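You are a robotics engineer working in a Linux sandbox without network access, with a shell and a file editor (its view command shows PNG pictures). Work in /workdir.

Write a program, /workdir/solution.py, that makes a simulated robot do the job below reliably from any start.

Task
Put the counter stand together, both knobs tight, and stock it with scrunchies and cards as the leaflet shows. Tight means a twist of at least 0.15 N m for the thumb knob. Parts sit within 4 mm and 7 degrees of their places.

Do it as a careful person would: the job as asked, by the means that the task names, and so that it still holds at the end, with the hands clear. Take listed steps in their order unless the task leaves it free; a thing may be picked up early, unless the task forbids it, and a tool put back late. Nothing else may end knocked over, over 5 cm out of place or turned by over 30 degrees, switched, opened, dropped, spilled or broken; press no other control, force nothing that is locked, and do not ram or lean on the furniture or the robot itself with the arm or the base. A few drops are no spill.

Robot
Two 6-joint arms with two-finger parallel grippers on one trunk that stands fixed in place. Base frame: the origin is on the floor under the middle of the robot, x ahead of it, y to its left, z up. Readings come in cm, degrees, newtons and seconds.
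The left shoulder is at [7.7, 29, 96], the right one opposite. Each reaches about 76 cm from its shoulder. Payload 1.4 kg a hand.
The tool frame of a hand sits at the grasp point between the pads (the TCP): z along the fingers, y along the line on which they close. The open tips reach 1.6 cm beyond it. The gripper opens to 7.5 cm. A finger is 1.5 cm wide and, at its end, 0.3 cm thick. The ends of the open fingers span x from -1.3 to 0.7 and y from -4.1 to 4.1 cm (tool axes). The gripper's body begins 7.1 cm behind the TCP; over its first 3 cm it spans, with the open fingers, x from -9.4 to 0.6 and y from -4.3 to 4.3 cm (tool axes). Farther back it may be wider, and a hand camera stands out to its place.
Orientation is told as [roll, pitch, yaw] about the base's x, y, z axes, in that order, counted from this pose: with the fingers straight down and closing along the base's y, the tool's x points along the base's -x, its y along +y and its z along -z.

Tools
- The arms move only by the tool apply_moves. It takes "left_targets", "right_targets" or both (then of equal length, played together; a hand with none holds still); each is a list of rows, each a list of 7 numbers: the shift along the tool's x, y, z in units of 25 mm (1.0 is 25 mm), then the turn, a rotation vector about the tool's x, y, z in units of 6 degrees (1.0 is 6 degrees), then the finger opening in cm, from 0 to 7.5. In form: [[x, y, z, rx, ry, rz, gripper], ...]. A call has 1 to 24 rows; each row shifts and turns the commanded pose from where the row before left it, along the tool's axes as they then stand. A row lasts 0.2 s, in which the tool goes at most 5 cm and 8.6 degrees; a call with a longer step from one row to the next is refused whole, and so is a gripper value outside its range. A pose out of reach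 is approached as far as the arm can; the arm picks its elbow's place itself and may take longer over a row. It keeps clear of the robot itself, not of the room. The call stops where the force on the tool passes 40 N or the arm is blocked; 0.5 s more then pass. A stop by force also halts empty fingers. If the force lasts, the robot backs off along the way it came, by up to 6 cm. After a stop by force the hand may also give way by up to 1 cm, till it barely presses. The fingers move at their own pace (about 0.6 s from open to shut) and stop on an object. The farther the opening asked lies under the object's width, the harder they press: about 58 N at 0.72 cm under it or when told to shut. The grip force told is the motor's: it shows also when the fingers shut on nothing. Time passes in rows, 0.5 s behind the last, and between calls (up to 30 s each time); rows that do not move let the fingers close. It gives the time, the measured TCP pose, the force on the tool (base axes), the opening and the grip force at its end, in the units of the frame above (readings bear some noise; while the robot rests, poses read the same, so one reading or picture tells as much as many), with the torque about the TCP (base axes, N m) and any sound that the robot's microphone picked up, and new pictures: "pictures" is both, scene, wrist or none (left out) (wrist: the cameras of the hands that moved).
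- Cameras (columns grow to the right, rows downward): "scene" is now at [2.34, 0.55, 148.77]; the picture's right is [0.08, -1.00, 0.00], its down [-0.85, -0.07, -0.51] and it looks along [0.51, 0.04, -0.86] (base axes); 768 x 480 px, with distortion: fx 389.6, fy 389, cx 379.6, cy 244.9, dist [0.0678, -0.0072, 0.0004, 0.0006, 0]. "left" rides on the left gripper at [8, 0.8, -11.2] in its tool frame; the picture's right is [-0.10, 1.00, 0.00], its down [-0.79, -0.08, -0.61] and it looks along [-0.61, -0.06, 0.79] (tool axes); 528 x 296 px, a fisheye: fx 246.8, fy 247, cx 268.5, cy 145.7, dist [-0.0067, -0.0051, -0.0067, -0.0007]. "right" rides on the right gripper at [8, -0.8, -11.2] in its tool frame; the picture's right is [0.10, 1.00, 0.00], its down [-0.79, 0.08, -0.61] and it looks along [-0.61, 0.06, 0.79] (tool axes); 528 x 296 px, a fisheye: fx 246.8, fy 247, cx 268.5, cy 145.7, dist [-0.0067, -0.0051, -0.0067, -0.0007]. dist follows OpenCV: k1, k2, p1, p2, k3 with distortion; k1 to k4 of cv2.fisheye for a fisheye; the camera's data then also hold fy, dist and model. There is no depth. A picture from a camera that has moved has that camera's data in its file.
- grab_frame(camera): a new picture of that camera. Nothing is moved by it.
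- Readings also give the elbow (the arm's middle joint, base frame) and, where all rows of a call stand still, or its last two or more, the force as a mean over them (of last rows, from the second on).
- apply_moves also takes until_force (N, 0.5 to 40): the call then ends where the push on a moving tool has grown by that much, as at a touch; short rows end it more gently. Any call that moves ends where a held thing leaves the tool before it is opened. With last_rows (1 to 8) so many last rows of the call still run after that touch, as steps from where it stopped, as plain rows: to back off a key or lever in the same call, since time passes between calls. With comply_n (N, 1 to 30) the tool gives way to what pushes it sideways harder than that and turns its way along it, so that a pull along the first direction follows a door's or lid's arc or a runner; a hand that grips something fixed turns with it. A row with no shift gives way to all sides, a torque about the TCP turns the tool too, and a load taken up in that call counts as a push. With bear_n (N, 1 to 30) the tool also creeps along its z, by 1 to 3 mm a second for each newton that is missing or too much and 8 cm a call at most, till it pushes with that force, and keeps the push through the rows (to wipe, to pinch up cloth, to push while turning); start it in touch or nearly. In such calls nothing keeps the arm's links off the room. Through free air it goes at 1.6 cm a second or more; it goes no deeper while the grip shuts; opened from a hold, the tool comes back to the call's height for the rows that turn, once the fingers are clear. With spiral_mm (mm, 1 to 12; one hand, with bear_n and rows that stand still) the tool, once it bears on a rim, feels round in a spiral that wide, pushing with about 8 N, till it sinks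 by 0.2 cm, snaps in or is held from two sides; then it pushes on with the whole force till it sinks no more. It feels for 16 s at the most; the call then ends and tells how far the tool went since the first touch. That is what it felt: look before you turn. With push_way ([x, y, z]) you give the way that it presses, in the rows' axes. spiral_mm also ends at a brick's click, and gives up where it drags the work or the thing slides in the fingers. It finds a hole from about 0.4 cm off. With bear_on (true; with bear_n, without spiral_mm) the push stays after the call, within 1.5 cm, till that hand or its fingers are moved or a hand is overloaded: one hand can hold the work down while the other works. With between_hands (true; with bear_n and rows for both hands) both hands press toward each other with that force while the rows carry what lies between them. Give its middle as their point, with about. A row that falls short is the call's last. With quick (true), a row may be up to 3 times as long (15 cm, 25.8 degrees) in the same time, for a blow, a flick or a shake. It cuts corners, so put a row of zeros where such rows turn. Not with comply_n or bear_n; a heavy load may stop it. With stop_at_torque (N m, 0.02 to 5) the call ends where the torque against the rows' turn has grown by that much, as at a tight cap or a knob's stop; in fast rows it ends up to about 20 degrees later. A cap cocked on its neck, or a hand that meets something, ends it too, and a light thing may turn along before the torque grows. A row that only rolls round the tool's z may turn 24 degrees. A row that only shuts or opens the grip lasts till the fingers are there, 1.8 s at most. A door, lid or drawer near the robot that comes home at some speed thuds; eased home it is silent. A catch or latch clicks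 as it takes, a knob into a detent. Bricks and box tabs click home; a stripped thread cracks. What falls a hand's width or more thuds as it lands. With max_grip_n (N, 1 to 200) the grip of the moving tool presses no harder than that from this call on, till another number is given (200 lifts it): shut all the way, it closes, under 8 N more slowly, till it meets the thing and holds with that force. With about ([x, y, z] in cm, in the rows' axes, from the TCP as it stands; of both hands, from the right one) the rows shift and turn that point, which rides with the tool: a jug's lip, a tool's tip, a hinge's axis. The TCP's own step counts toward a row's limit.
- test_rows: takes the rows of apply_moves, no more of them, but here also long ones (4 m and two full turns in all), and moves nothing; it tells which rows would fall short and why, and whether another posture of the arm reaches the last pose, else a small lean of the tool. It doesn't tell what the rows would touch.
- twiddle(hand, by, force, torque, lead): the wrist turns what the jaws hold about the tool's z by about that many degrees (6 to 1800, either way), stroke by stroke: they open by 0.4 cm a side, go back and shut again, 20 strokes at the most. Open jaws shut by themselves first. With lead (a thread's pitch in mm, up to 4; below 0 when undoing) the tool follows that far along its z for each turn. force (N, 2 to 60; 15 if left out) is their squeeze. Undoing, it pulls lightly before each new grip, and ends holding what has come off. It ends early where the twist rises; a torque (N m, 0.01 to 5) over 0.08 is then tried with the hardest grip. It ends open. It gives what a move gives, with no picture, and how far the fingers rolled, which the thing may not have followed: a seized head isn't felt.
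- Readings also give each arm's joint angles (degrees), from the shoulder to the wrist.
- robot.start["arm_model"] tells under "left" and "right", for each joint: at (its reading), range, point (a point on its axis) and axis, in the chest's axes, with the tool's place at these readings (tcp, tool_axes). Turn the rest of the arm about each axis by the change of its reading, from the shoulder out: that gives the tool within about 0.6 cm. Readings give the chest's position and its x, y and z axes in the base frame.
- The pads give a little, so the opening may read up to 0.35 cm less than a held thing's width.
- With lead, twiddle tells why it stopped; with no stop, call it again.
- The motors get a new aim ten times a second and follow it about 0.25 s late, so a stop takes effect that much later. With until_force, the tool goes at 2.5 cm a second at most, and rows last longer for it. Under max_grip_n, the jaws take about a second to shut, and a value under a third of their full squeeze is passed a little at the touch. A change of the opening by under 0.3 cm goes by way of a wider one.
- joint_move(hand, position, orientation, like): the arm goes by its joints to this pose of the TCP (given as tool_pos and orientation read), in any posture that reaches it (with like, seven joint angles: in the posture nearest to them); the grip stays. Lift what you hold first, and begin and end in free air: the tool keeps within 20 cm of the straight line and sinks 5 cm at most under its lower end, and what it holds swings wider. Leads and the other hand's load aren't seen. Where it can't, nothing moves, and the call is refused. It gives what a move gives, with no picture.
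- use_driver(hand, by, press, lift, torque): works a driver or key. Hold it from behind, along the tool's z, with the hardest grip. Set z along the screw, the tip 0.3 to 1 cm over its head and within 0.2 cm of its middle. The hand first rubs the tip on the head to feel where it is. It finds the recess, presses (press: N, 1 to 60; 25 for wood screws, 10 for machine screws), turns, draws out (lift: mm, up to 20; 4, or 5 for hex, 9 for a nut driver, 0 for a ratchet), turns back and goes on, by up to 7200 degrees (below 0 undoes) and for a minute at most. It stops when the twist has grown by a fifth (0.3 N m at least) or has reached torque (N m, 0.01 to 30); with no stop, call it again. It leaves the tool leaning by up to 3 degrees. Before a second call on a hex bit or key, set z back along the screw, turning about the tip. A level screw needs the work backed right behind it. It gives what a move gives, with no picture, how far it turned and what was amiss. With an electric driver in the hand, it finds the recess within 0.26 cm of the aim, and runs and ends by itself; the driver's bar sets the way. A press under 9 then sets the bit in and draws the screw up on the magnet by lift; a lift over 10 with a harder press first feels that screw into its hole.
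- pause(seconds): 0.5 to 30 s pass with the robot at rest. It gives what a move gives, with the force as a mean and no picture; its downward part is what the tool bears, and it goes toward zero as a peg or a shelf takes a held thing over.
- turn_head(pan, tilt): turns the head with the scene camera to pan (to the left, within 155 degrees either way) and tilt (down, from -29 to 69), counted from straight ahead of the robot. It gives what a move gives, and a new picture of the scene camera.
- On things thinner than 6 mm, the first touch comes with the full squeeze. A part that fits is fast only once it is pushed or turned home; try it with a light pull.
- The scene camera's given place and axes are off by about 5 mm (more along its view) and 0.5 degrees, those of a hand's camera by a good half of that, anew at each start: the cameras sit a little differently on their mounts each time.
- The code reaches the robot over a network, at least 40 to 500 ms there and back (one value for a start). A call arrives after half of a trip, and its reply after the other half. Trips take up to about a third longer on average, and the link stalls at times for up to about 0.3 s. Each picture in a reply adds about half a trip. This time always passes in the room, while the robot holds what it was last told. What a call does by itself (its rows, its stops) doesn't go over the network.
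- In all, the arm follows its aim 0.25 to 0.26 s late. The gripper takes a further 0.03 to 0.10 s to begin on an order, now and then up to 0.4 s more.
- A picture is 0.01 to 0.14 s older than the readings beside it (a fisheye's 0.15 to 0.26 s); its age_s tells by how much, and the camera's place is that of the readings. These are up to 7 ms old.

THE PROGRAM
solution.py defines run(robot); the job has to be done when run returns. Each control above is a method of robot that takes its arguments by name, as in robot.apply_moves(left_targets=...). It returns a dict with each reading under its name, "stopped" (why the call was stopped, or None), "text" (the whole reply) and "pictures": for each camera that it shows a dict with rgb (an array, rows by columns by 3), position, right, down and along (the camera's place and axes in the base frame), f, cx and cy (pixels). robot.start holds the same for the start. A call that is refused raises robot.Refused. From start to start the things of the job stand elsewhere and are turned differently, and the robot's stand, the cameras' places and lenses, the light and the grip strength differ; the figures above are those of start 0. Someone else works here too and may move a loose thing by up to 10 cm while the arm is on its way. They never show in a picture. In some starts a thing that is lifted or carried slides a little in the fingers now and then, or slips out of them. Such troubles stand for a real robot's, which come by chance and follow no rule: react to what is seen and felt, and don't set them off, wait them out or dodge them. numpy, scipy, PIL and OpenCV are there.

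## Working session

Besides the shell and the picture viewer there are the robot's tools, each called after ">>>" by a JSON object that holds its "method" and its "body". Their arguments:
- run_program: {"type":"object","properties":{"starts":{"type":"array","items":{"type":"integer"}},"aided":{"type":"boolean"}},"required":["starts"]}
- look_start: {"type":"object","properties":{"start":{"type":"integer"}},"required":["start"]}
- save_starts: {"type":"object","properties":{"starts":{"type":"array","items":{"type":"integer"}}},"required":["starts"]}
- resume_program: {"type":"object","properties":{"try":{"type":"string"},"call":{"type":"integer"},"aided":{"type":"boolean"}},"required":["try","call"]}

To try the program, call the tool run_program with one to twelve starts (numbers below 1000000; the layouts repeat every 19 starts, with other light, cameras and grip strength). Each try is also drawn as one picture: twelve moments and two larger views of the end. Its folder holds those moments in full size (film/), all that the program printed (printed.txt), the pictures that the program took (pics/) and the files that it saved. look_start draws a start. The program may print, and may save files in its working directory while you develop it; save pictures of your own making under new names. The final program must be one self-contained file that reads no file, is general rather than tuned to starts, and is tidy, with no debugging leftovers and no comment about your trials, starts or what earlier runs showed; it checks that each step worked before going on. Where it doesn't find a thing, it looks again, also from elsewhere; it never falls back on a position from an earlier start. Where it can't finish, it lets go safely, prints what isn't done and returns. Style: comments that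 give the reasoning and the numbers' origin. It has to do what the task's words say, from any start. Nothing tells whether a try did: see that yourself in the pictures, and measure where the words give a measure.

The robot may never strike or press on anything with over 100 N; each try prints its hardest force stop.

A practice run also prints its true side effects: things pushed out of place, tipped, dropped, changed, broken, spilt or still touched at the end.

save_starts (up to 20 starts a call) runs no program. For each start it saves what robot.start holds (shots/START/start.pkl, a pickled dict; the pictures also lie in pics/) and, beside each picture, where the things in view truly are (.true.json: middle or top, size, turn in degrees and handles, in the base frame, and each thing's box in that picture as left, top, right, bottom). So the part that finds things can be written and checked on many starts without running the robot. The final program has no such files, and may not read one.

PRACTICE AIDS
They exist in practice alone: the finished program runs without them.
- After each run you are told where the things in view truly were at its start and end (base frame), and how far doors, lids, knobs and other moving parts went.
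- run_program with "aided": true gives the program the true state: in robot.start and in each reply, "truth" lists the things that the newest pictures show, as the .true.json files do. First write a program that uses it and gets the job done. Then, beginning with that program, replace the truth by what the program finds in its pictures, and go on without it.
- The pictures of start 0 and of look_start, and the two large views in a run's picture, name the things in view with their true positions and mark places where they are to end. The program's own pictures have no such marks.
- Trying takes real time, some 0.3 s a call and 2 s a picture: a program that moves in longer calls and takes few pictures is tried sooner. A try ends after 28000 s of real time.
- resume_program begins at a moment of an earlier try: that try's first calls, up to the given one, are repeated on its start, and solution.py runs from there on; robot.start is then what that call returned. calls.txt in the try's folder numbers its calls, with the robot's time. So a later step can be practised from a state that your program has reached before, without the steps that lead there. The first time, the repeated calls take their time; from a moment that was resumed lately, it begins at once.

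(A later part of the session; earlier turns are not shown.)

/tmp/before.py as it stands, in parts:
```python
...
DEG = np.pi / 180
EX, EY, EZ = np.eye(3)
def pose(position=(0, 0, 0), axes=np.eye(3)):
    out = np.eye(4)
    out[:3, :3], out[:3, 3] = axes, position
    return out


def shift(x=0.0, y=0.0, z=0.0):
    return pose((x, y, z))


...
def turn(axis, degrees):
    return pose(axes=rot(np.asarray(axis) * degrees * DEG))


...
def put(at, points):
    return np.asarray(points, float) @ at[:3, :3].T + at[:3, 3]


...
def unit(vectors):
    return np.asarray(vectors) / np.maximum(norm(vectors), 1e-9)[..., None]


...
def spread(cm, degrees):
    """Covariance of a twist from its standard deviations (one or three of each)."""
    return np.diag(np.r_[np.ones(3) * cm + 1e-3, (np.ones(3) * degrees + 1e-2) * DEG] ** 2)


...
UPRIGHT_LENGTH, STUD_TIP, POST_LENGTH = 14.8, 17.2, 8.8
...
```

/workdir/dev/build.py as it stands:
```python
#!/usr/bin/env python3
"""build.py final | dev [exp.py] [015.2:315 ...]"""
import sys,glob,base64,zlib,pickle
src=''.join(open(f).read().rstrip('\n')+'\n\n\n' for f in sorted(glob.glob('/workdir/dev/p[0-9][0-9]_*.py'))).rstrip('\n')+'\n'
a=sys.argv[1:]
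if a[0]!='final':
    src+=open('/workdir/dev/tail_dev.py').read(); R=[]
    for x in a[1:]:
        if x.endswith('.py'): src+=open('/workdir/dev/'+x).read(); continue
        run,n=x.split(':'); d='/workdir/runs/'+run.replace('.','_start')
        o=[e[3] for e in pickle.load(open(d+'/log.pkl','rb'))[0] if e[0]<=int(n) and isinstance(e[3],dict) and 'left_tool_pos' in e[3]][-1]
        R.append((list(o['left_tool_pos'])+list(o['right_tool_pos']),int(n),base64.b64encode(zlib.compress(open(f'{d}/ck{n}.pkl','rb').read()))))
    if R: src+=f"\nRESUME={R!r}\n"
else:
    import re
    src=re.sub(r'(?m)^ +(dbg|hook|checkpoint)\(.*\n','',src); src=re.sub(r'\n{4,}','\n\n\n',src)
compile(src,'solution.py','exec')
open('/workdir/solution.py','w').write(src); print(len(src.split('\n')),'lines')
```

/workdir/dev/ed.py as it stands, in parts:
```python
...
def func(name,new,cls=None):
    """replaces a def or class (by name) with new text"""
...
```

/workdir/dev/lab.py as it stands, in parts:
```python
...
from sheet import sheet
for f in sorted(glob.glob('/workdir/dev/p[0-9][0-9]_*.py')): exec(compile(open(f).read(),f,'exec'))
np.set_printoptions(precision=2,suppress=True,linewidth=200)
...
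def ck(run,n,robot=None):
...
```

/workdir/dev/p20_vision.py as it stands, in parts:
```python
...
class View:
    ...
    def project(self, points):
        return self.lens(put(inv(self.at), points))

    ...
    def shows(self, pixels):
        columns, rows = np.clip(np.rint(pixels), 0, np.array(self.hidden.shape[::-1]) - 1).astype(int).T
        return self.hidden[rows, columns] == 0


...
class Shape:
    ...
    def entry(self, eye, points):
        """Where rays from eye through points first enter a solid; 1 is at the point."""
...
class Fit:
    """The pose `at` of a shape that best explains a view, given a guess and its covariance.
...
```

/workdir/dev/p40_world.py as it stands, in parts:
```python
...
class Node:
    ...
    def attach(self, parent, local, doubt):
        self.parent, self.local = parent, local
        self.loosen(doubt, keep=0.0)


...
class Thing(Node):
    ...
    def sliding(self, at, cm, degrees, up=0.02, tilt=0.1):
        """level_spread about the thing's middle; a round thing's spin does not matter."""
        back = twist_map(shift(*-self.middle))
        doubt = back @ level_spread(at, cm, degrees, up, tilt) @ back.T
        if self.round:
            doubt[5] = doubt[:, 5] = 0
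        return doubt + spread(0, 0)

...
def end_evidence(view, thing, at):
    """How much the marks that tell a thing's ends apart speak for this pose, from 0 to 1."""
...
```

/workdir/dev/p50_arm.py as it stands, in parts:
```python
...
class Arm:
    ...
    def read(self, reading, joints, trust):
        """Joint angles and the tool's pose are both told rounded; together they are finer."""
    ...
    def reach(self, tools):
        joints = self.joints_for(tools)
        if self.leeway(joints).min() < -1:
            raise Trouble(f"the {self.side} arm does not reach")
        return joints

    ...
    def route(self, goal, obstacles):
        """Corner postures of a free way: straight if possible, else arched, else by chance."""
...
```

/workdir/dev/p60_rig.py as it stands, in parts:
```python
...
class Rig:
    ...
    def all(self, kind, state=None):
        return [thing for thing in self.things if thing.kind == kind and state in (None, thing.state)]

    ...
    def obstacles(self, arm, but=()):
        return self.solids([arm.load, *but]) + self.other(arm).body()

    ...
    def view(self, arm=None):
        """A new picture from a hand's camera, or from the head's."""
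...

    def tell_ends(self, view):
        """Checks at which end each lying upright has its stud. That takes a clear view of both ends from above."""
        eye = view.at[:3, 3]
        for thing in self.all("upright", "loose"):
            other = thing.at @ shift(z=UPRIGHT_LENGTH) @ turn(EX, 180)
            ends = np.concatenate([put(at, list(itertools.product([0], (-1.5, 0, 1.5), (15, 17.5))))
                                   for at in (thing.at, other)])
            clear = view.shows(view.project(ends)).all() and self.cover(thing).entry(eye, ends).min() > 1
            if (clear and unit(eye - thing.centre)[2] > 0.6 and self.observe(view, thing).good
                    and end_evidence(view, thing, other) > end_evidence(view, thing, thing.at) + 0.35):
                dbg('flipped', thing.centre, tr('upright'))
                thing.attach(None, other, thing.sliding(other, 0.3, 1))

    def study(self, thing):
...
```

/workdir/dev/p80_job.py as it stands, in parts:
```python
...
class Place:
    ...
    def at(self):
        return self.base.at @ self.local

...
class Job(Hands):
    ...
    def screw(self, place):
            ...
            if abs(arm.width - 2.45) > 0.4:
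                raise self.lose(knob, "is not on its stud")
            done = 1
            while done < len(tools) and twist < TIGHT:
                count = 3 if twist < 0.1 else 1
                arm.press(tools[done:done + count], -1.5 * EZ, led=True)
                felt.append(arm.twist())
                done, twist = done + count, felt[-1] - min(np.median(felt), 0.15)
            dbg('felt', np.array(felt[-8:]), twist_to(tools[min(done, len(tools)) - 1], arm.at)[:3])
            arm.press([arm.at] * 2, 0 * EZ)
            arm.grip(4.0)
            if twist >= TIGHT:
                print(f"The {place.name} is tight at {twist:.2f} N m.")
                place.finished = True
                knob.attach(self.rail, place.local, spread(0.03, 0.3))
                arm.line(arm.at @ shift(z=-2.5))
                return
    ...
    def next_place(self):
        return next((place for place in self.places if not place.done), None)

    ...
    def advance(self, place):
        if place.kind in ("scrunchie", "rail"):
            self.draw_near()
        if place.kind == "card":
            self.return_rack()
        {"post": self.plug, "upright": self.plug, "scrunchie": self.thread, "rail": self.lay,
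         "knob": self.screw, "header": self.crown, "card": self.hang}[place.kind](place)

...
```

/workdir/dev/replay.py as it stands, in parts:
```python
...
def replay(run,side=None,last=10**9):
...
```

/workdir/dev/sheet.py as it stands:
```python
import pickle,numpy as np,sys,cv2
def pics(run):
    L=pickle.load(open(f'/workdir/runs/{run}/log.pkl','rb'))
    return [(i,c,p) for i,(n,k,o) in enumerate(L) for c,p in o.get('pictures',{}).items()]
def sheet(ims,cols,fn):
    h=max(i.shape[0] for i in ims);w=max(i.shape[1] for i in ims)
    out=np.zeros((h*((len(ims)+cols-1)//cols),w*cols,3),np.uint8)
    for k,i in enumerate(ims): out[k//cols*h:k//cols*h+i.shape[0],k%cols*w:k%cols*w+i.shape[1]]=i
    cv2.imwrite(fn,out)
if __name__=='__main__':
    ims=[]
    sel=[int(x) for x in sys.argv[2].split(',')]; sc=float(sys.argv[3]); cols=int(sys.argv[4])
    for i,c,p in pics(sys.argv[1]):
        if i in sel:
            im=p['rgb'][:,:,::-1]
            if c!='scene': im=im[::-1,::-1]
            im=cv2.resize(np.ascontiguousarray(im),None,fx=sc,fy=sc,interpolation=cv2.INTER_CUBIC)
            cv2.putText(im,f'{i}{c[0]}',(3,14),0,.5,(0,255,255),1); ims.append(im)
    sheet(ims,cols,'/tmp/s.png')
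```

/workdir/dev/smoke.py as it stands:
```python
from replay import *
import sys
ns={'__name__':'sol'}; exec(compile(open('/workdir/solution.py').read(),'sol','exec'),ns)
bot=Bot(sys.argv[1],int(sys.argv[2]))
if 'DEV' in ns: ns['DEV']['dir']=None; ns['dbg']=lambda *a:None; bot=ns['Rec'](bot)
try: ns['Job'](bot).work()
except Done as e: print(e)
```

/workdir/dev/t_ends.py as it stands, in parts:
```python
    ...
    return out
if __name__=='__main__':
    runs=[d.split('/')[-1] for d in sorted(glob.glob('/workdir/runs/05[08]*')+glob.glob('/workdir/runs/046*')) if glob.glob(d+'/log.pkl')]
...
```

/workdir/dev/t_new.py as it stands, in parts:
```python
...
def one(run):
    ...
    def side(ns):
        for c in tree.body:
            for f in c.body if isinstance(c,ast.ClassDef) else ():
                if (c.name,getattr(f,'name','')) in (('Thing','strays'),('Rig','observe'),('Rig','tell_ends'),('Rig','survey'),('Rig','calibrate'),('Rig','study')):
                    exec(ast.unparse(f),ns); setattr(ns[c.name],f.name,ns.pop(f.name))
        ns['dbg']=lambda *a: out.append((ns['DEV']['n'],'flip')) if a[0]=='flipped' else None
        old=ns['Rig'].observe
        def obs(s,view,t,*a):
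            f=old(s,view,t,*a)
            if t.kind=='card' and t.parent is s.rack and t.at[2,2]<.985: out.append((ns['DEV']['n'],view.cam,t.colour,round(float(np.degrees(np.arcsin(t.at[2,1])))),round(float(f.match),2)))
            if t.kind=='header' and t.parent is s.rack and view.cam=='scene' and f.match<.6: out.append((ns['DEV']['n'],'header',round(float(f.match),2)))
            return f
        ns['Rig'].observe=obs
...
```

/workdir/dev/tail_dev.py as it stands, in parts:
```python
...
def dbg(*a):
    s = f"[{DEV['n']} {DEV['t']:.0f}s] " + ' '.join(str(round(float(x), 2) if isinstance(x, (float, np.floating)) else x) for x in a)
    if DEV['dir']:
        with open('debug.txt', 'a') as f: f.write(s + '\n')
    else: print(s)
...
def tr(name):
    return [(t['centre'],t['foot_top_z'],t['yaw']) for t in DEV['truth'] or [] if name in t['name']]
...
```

>>> {"method": "resume_program", "body": {"try": "058_start129", "call": 866, "aided": true}}

```text
start 129: the program ran to its end; ended at 2144 s after 203 calls; force stops 0; side effects: none; picture: runs/059_start129/film.png
truly, at the start (base frame, cm): stand plinth middle [63.8, 13.1, 75.3], turned -88.0 degrees; stand upright middle [36.2, 21.5, 74.8], turned 98.0 degrees; scrunchie post middle [54.3, 25.8, 78.4], turned -59.0 degrees; stand upright middle [44.7, 23.3, 74.8], turned 89.0 degrees; scrunchie post middle [53.0, 9.4, 78.4], turned -87.0 degrees; hook rail middle [42.1, -2.4, 75.3], turned -88.0 degrees; header card middle [68.4, -31.6, 77.6], turned -114.0 degrees; hang card middle [58.8, -31.9, 78.8], turned -114.0 degrees; hang card middle [56.2, -21.5, 78.8], turned -114.0 degrees; hang card middle [52.8, -29.2, 78.8], turned -114.0 degrees; hang card middle [62.2, -24.2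, 78.8], turned -114.0 degrees; stand scrunchie middle [55.2, 43.5, 74.7], turned -65.0 degrees; stand scrunchie middle [37.7, 35.7, 74.7], turned -25.0 degrees; stand scrunchie middle [67.9, 43.6, 74.7], turned 6.0 degrees; stand scrunchie middle [47.8, 52.9, 74.7], turned -53.0 degrees; stand scrunchie middle [74.6, 59.0, 74.7], turned 5.0 degrees
truly, at the end (base frame, cm): stand plinth middle [40.6, 1.8, 75.3], turned -88.0 degrees; stand upright middle [43.1, 13.3, 83.4], turned -1.0 degrees; scrunchie post middle [38.3, 19.3, 79.2], turned -77.0 degrees; stand upright middle [43.8, -9.7, 83.4], turned -1.0 degrees; scrunchie post middle [39.5, -15.6, 79.2], turned -102.0 degrees; hook rail middle [40.8, 1.8, 90.9], turned -88.0 degrees; header card middle [43.6, 1.8, 94.2], turned -88.0 degrees; hang card middle [39.0, 9.5, 87.9], turned -89.0 degrees; hang card middle [39.2, 4.4, 87.9], turned -88.0 degrees; hang card middle [39.5, -0.8, 87.9], turned -87.0 degrees; hang card middle [39.7, -6.0, 87.9], turned -88.0 degrees; stand scrunchie middle [38.4, 19.3, 77.3], turned -107.0 degrees; stand scrunchie middle [38.4, 19.3, 78.7], turned -82.0 degrees; stand scrunchie middle [38.6, 19.3, 80.1], turned -21.0 degrees; stand scrunchie middle [39.6, -15.7, 77.3], turned -125.0 degrees; stand scrunchie middle [39.4, -15.3, 78.7], turned -44.0 degrees
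The stand is built and stocked.
```

```bash
cd /workdir/dev; ls -l --time-style=full-iso t_new.py | cut -c30-; cut -c1-420 /tmp/new.txt; grep -v "hangs\|felt" /workdir/runs/059_start129/debug.txt | head -16 | cut -c1-110
```

```text
 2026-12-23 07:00:15.697166392 +0000 t_new.py
058_start298 diverged 121 grab_frame apply_moves [(5, 'flip')]
058_start282 diverged 113 grab_frame apply_moves []
058_start289 diverged 33 apply_moves joint_move []
058_start129 diverged 667 grab_frame apply_moves []
058_start255 diverged 243 grab_frame apply_moves []
058_start201 diverged 428 apply_moves joint_move []
058_start272 diverged 46 grab_frame apply_moves []
058_start243 diverged 163 grab_frame apply_moves []
058_start268 diverged 195 apply_moves grab_frame []
058_start292 diverged 114 grab_frame apply_moves []
[867 0s] CHECKPOINT header
[867 0s] present [ -4   1 -16] 8.22
[875 1729s] slid green card [-4.06 -0.73] -16.0 [-0.15 -0.23  0.01] [ 0.2 -4.8  0.9]
[879 1736s] rack [-0.22 -0.15  0.03 -0.02  0.03  2.67] [([63.3, -32.1, 77.6], [74.6, 80.6], -128.0), ([54.0, -
[879 1736s] present [0 0 0] 7.41
[879 1736s] CHECKPOINT presented
[895 1771s] header [-0.08  0.53  3.08  7.34  0.08 -0.01] [([43.4, 2.0, 97.4], [93.5, 101.2], -88.0)] [([40.8, 
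[898 1774s] header [ 0.02  0.68  2.94  7.77 -0.17 -0.03] [([43.5, 2.2, 97.2], [93.3, 101.1], -88.0)] [([40.8, 
[901 1783s]   rehearsed [-0.07 -0.1  -0.21] -0.11 -0.06
[902 1785s]   rehearsed [0.11 0.04 0.23] 0.12 -0.02
[903 1788s]   rehearsed [-0.04 -0.09  0.08] -0.08 -0.07
[904 1791s]   pecked 0.0 [ 0.02 -0.03 -0.3 ]
[905 1794s]   pecked 0.08 [ 0.29  0.1  -0.13]
[906 1798s]   pecked -0.08 [ 0.03 -0.05 -0.6 ]
[910 1804s] header [ 0.01 -0.09 -0.09  0.22  0.42 -0.11] [([43.5, 1.8, 94.2], [91.2, 97.2], -88.0)] [([40.8, 1
[914 1808s] header [ 0.02 -0.04  0.    0.56  1.59 -0.17] [([43.6, 1.8, 94.2], [91.2, 97.2], -88.0)] [([40.8, 1
```

```bash
cd /workdir/dev; ./E <<'E'
func('tell_ends','''    def tell_ends(self, view):
        """Checks at which end each lying upright has its stud. That takes a clear view of both ends from above."""
        eye, round_the_stud = view.at[:3, 3], list(itertools.product([0], (-1.5, 0, 1.5), (15, 17.5)))
        for thing in self.all("upright", "loose"):
            flipped, cover = thing.at @ shift(z=UPRIGHT_LENGTH) @ turn(EX, 180), self.cover(thing)
            ends = np.r_[put(thing.at, round_the_stud), put(flipped, round_the_stud)]
            clear = view.shows(view.project(ends)).all() and cover.entry(eye, ends).min() > 1
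            if (clear and unit(eye - thing.centre)[2] > 0.6
                    and end_evidence(view, thing, flipped) > end_evidence(view, thing, thing.at) + 0.35
                    and Fit(view, thing.shape, thing.at, spread(0.1, 0.5), cover).good):
                dbg('flipped', thing.centre, tr('upright'))
                thing.attach(None, flipped, thing.sliding(flipped, 0.3, 1))
''','Rig')
E
grep -n "def tell_ends" -B3 -A16 p60_rig.py | tail -8; (OMP_NUM_THREADS=1 timeout 1500 python3 t_new.py > /tmp/new.txt 2>&1 &); sleep 240; cut -c1-520 /tmp/new.txt
```

```text
162-                    and Fit(view, thing.shape, thing.at, spread(0.1, 0.5), cover).good):
163-                dbg('flipped', thing.centre, tr('upright'))
164-                thing.attach(None, flipped, thing.sliding(flipped, 0.3, 1))
165-
166-    def study(self, thing):
167-        """Looks from three sides how a thing lies. One view does not tell whether it leans on something."""
168-        arm, views = self.nearest(thing), [self.view()]
169-        thing.loosen(thing.sliding(thing.at, 1, 3, 1, 0.1 if thing.kind == "knob" else 8))
058_start298 diverged 121 grab_frame apply_moves [(5, 'flip')]
058_start129 diverged 868 grab_frame apply_moves []
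058_start282 diverged 951 grab_frame apply_moves []
```

```bash
cd /workdir/dev; pkill -f t_new.py; cat > t_new.py <<'E'
from replay import *
import sys,ast
from multiprocessing import Pool
src=''.join(open(f).read() for f in sorted(glob.glob('/workdir/dev/p[0-9][0-9]_*.py'))); tree=ast.parse(src)
def one(run):
    out=[]
    def side(ns):
        N={}
        for c in tree.body:
            for f in c.body if isinstance(c,ast.ClassDef) else ():
                if (c.name,getattr(f,'name','')) in (('Thing','strays'),('Rig','observe')): exec(ast.unparse(f),ns); N[f.name]=ns.pop(f.name)
        old,os_=ns['Rig'].observe,ns['Thing'].strays
        def obs(s,view,t,*a):
            if t.kind=='card' and t.parent is s.rack:
                D=s.belief.doubt.copy(); S=[{k:v.copy() for k,v in vars(n).items() if k in('local','values')} for n,_ in s.belief.nodes]
                ns['Thing'].strays=N['strays']; g=N['observe'](s,view,t,*a); at=t.at; ns['Thing'].strays=os_
                s.belief.doubt=D; [vars(n).update(v) for (n,_),v in zip(s.belief.nodes,S)]
                f=old(s,view,t,*a); d=ns['twist_to'](t.at,at)
                if abs(d).max()>1e-6: out.append(f"{ns['DEV']['n']} {view.cam[0]} {t.colour} old {f.match:.2f} new {g.match:.2f} due {g.due:.0f} d {d[:3].round(1)} {np.degrees(d[3:]).round()}")
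                return f
            f=old(s,view,t,*a)
            if t.kind=='header' and t.parent is s.rack and view.cam=='scene' and f.match<.6: out.append(f"{ns['DEV']['n']} header {f.match:.2f}")
            return f
        ns['Rig'].observe=obs
    try: why=replay(run,side)[1]
    except Exception as e: why=repr(e)
    print(run,why,*out[:9],sep='\n  ',flush=True)
if __name__=='__main__':
    with Pool(2) as p: p.map(one,['058_start%d'%s for s in (129,282,289,201,255,272)],1)
E
(OMP_NUM_THREADS=1 timeout 1500 python3 t_new.py > /tmp/new.txt 2>&1 &); sleep 200; cat /tmp/new.txt
```

```text
058_start282
  returned
  948 r green old 0.63 new 0.96 due 103 d [ 0.   0.  -0.1] [-0. -5.  0.]
  951 r green old 0.61 new 0.95 due 106 d [ 0.   0.  -0.1] [-0. -5. -0.]
058_start129
  returned
  90 s orange old 0.61 new 0.76 due 38 d [0.1 0.1 0.2] [ 1. -1.  0.]
  926 s orange old 0.37 new 0.62 due 44 d [ 0.2 -0.   0.2] [32.  2. -2.]
  926 s green old 0.72 new 0.71 due 43 d [-0.   0.2  0. ] [ 1.  1. -1.]
  926 s orange old 0.38 new 0.63 due 45 d [0.3 0.  0.3] [33.  2. -2.]
  933 r green old 0.91 new 0.91 due 107 d [-0. -0. -0.] [-0.  0.  0.]
  957 r green old 0.75 new 0.95 due 93 d [ 0.  -0.  -0.2] [-0. -6.  1.]
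  962 r green old 0.72 new 0.94 due 110 d [ 0.  -0.  -0.2] [-1. -7.  1.]
  988 r orange old 0.51 new 0.21 due 80 d [ 0.2  1.8 -0. ] [-4. -2. -7.]
  1052 r orange old 0.20 new 0.55 due 62 d [-0.6 -0.5 -0.2] [ 16. -19.   7.]
```

```bash
cd /workdir/dev; cat > t_121.py <<'E'
from lab import *
dbg=print; checkpoint=hook=lambda *a:None
class F(Fake):
    def __getattr__(s,n): 
        def f(**k): raise KeyError('call '+n)
        return f
def ci(s,arm,thing,at,opening,back=EZ,**k):
    g=arm.reach(pose(4*back)@thing.at@at); arm.opening=opening; print('close_in',arm.side,thing,opening,(g/DEG).round(),'corners',len(arm.route(g,s.obstacles(arm)))); raise KeyError
Job.close_in=ci
for run,n,tip in (('058_start121',864,0),('058_start129',926,1),('058_start129',926,2),('058_start129',926,3)):
    job=ck(run,n,F())
    if tip:
        c=job.things[4]; c.local=c.local@shift(z=2.2)@turn(EX,33 if tip<3 else -33)@shift(z=-1.2)
    if tip>1: job.rack_stood=None
    try: job.advance(job.next_place())
    except KeyError: pass
    except Trouble as e: print(e)
E
timeout 300 python3 t_121.py; tail -n +16 /tmp/new.txt
```

```text
close_in right green card 6.0 [  9.  -4.  62. -10. -23.  23.] corners 1
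close_in right red card 6.0 [  8.  29.  11.  26. -20.  44.] corners 2
close_in right orange card 6.0 [ 13.  15.  42. -20. -19.  59.] corners 2
no way to move the orange card
```

```bash
cd /workdir/dev; ./build.py dev; OMP_NUM_THREADS=1 timeout 300 python3 smoke.py 058_start298 60; tail -n +15 /tmp/new.txt
```

```text
2588 lines
diverged 61 apply_moves apply_moves
  1052 r orange old 0.20 new 0.55 due 62 d [-0.6 -0.5 -0.2] [ 16. -19.   7.]
```

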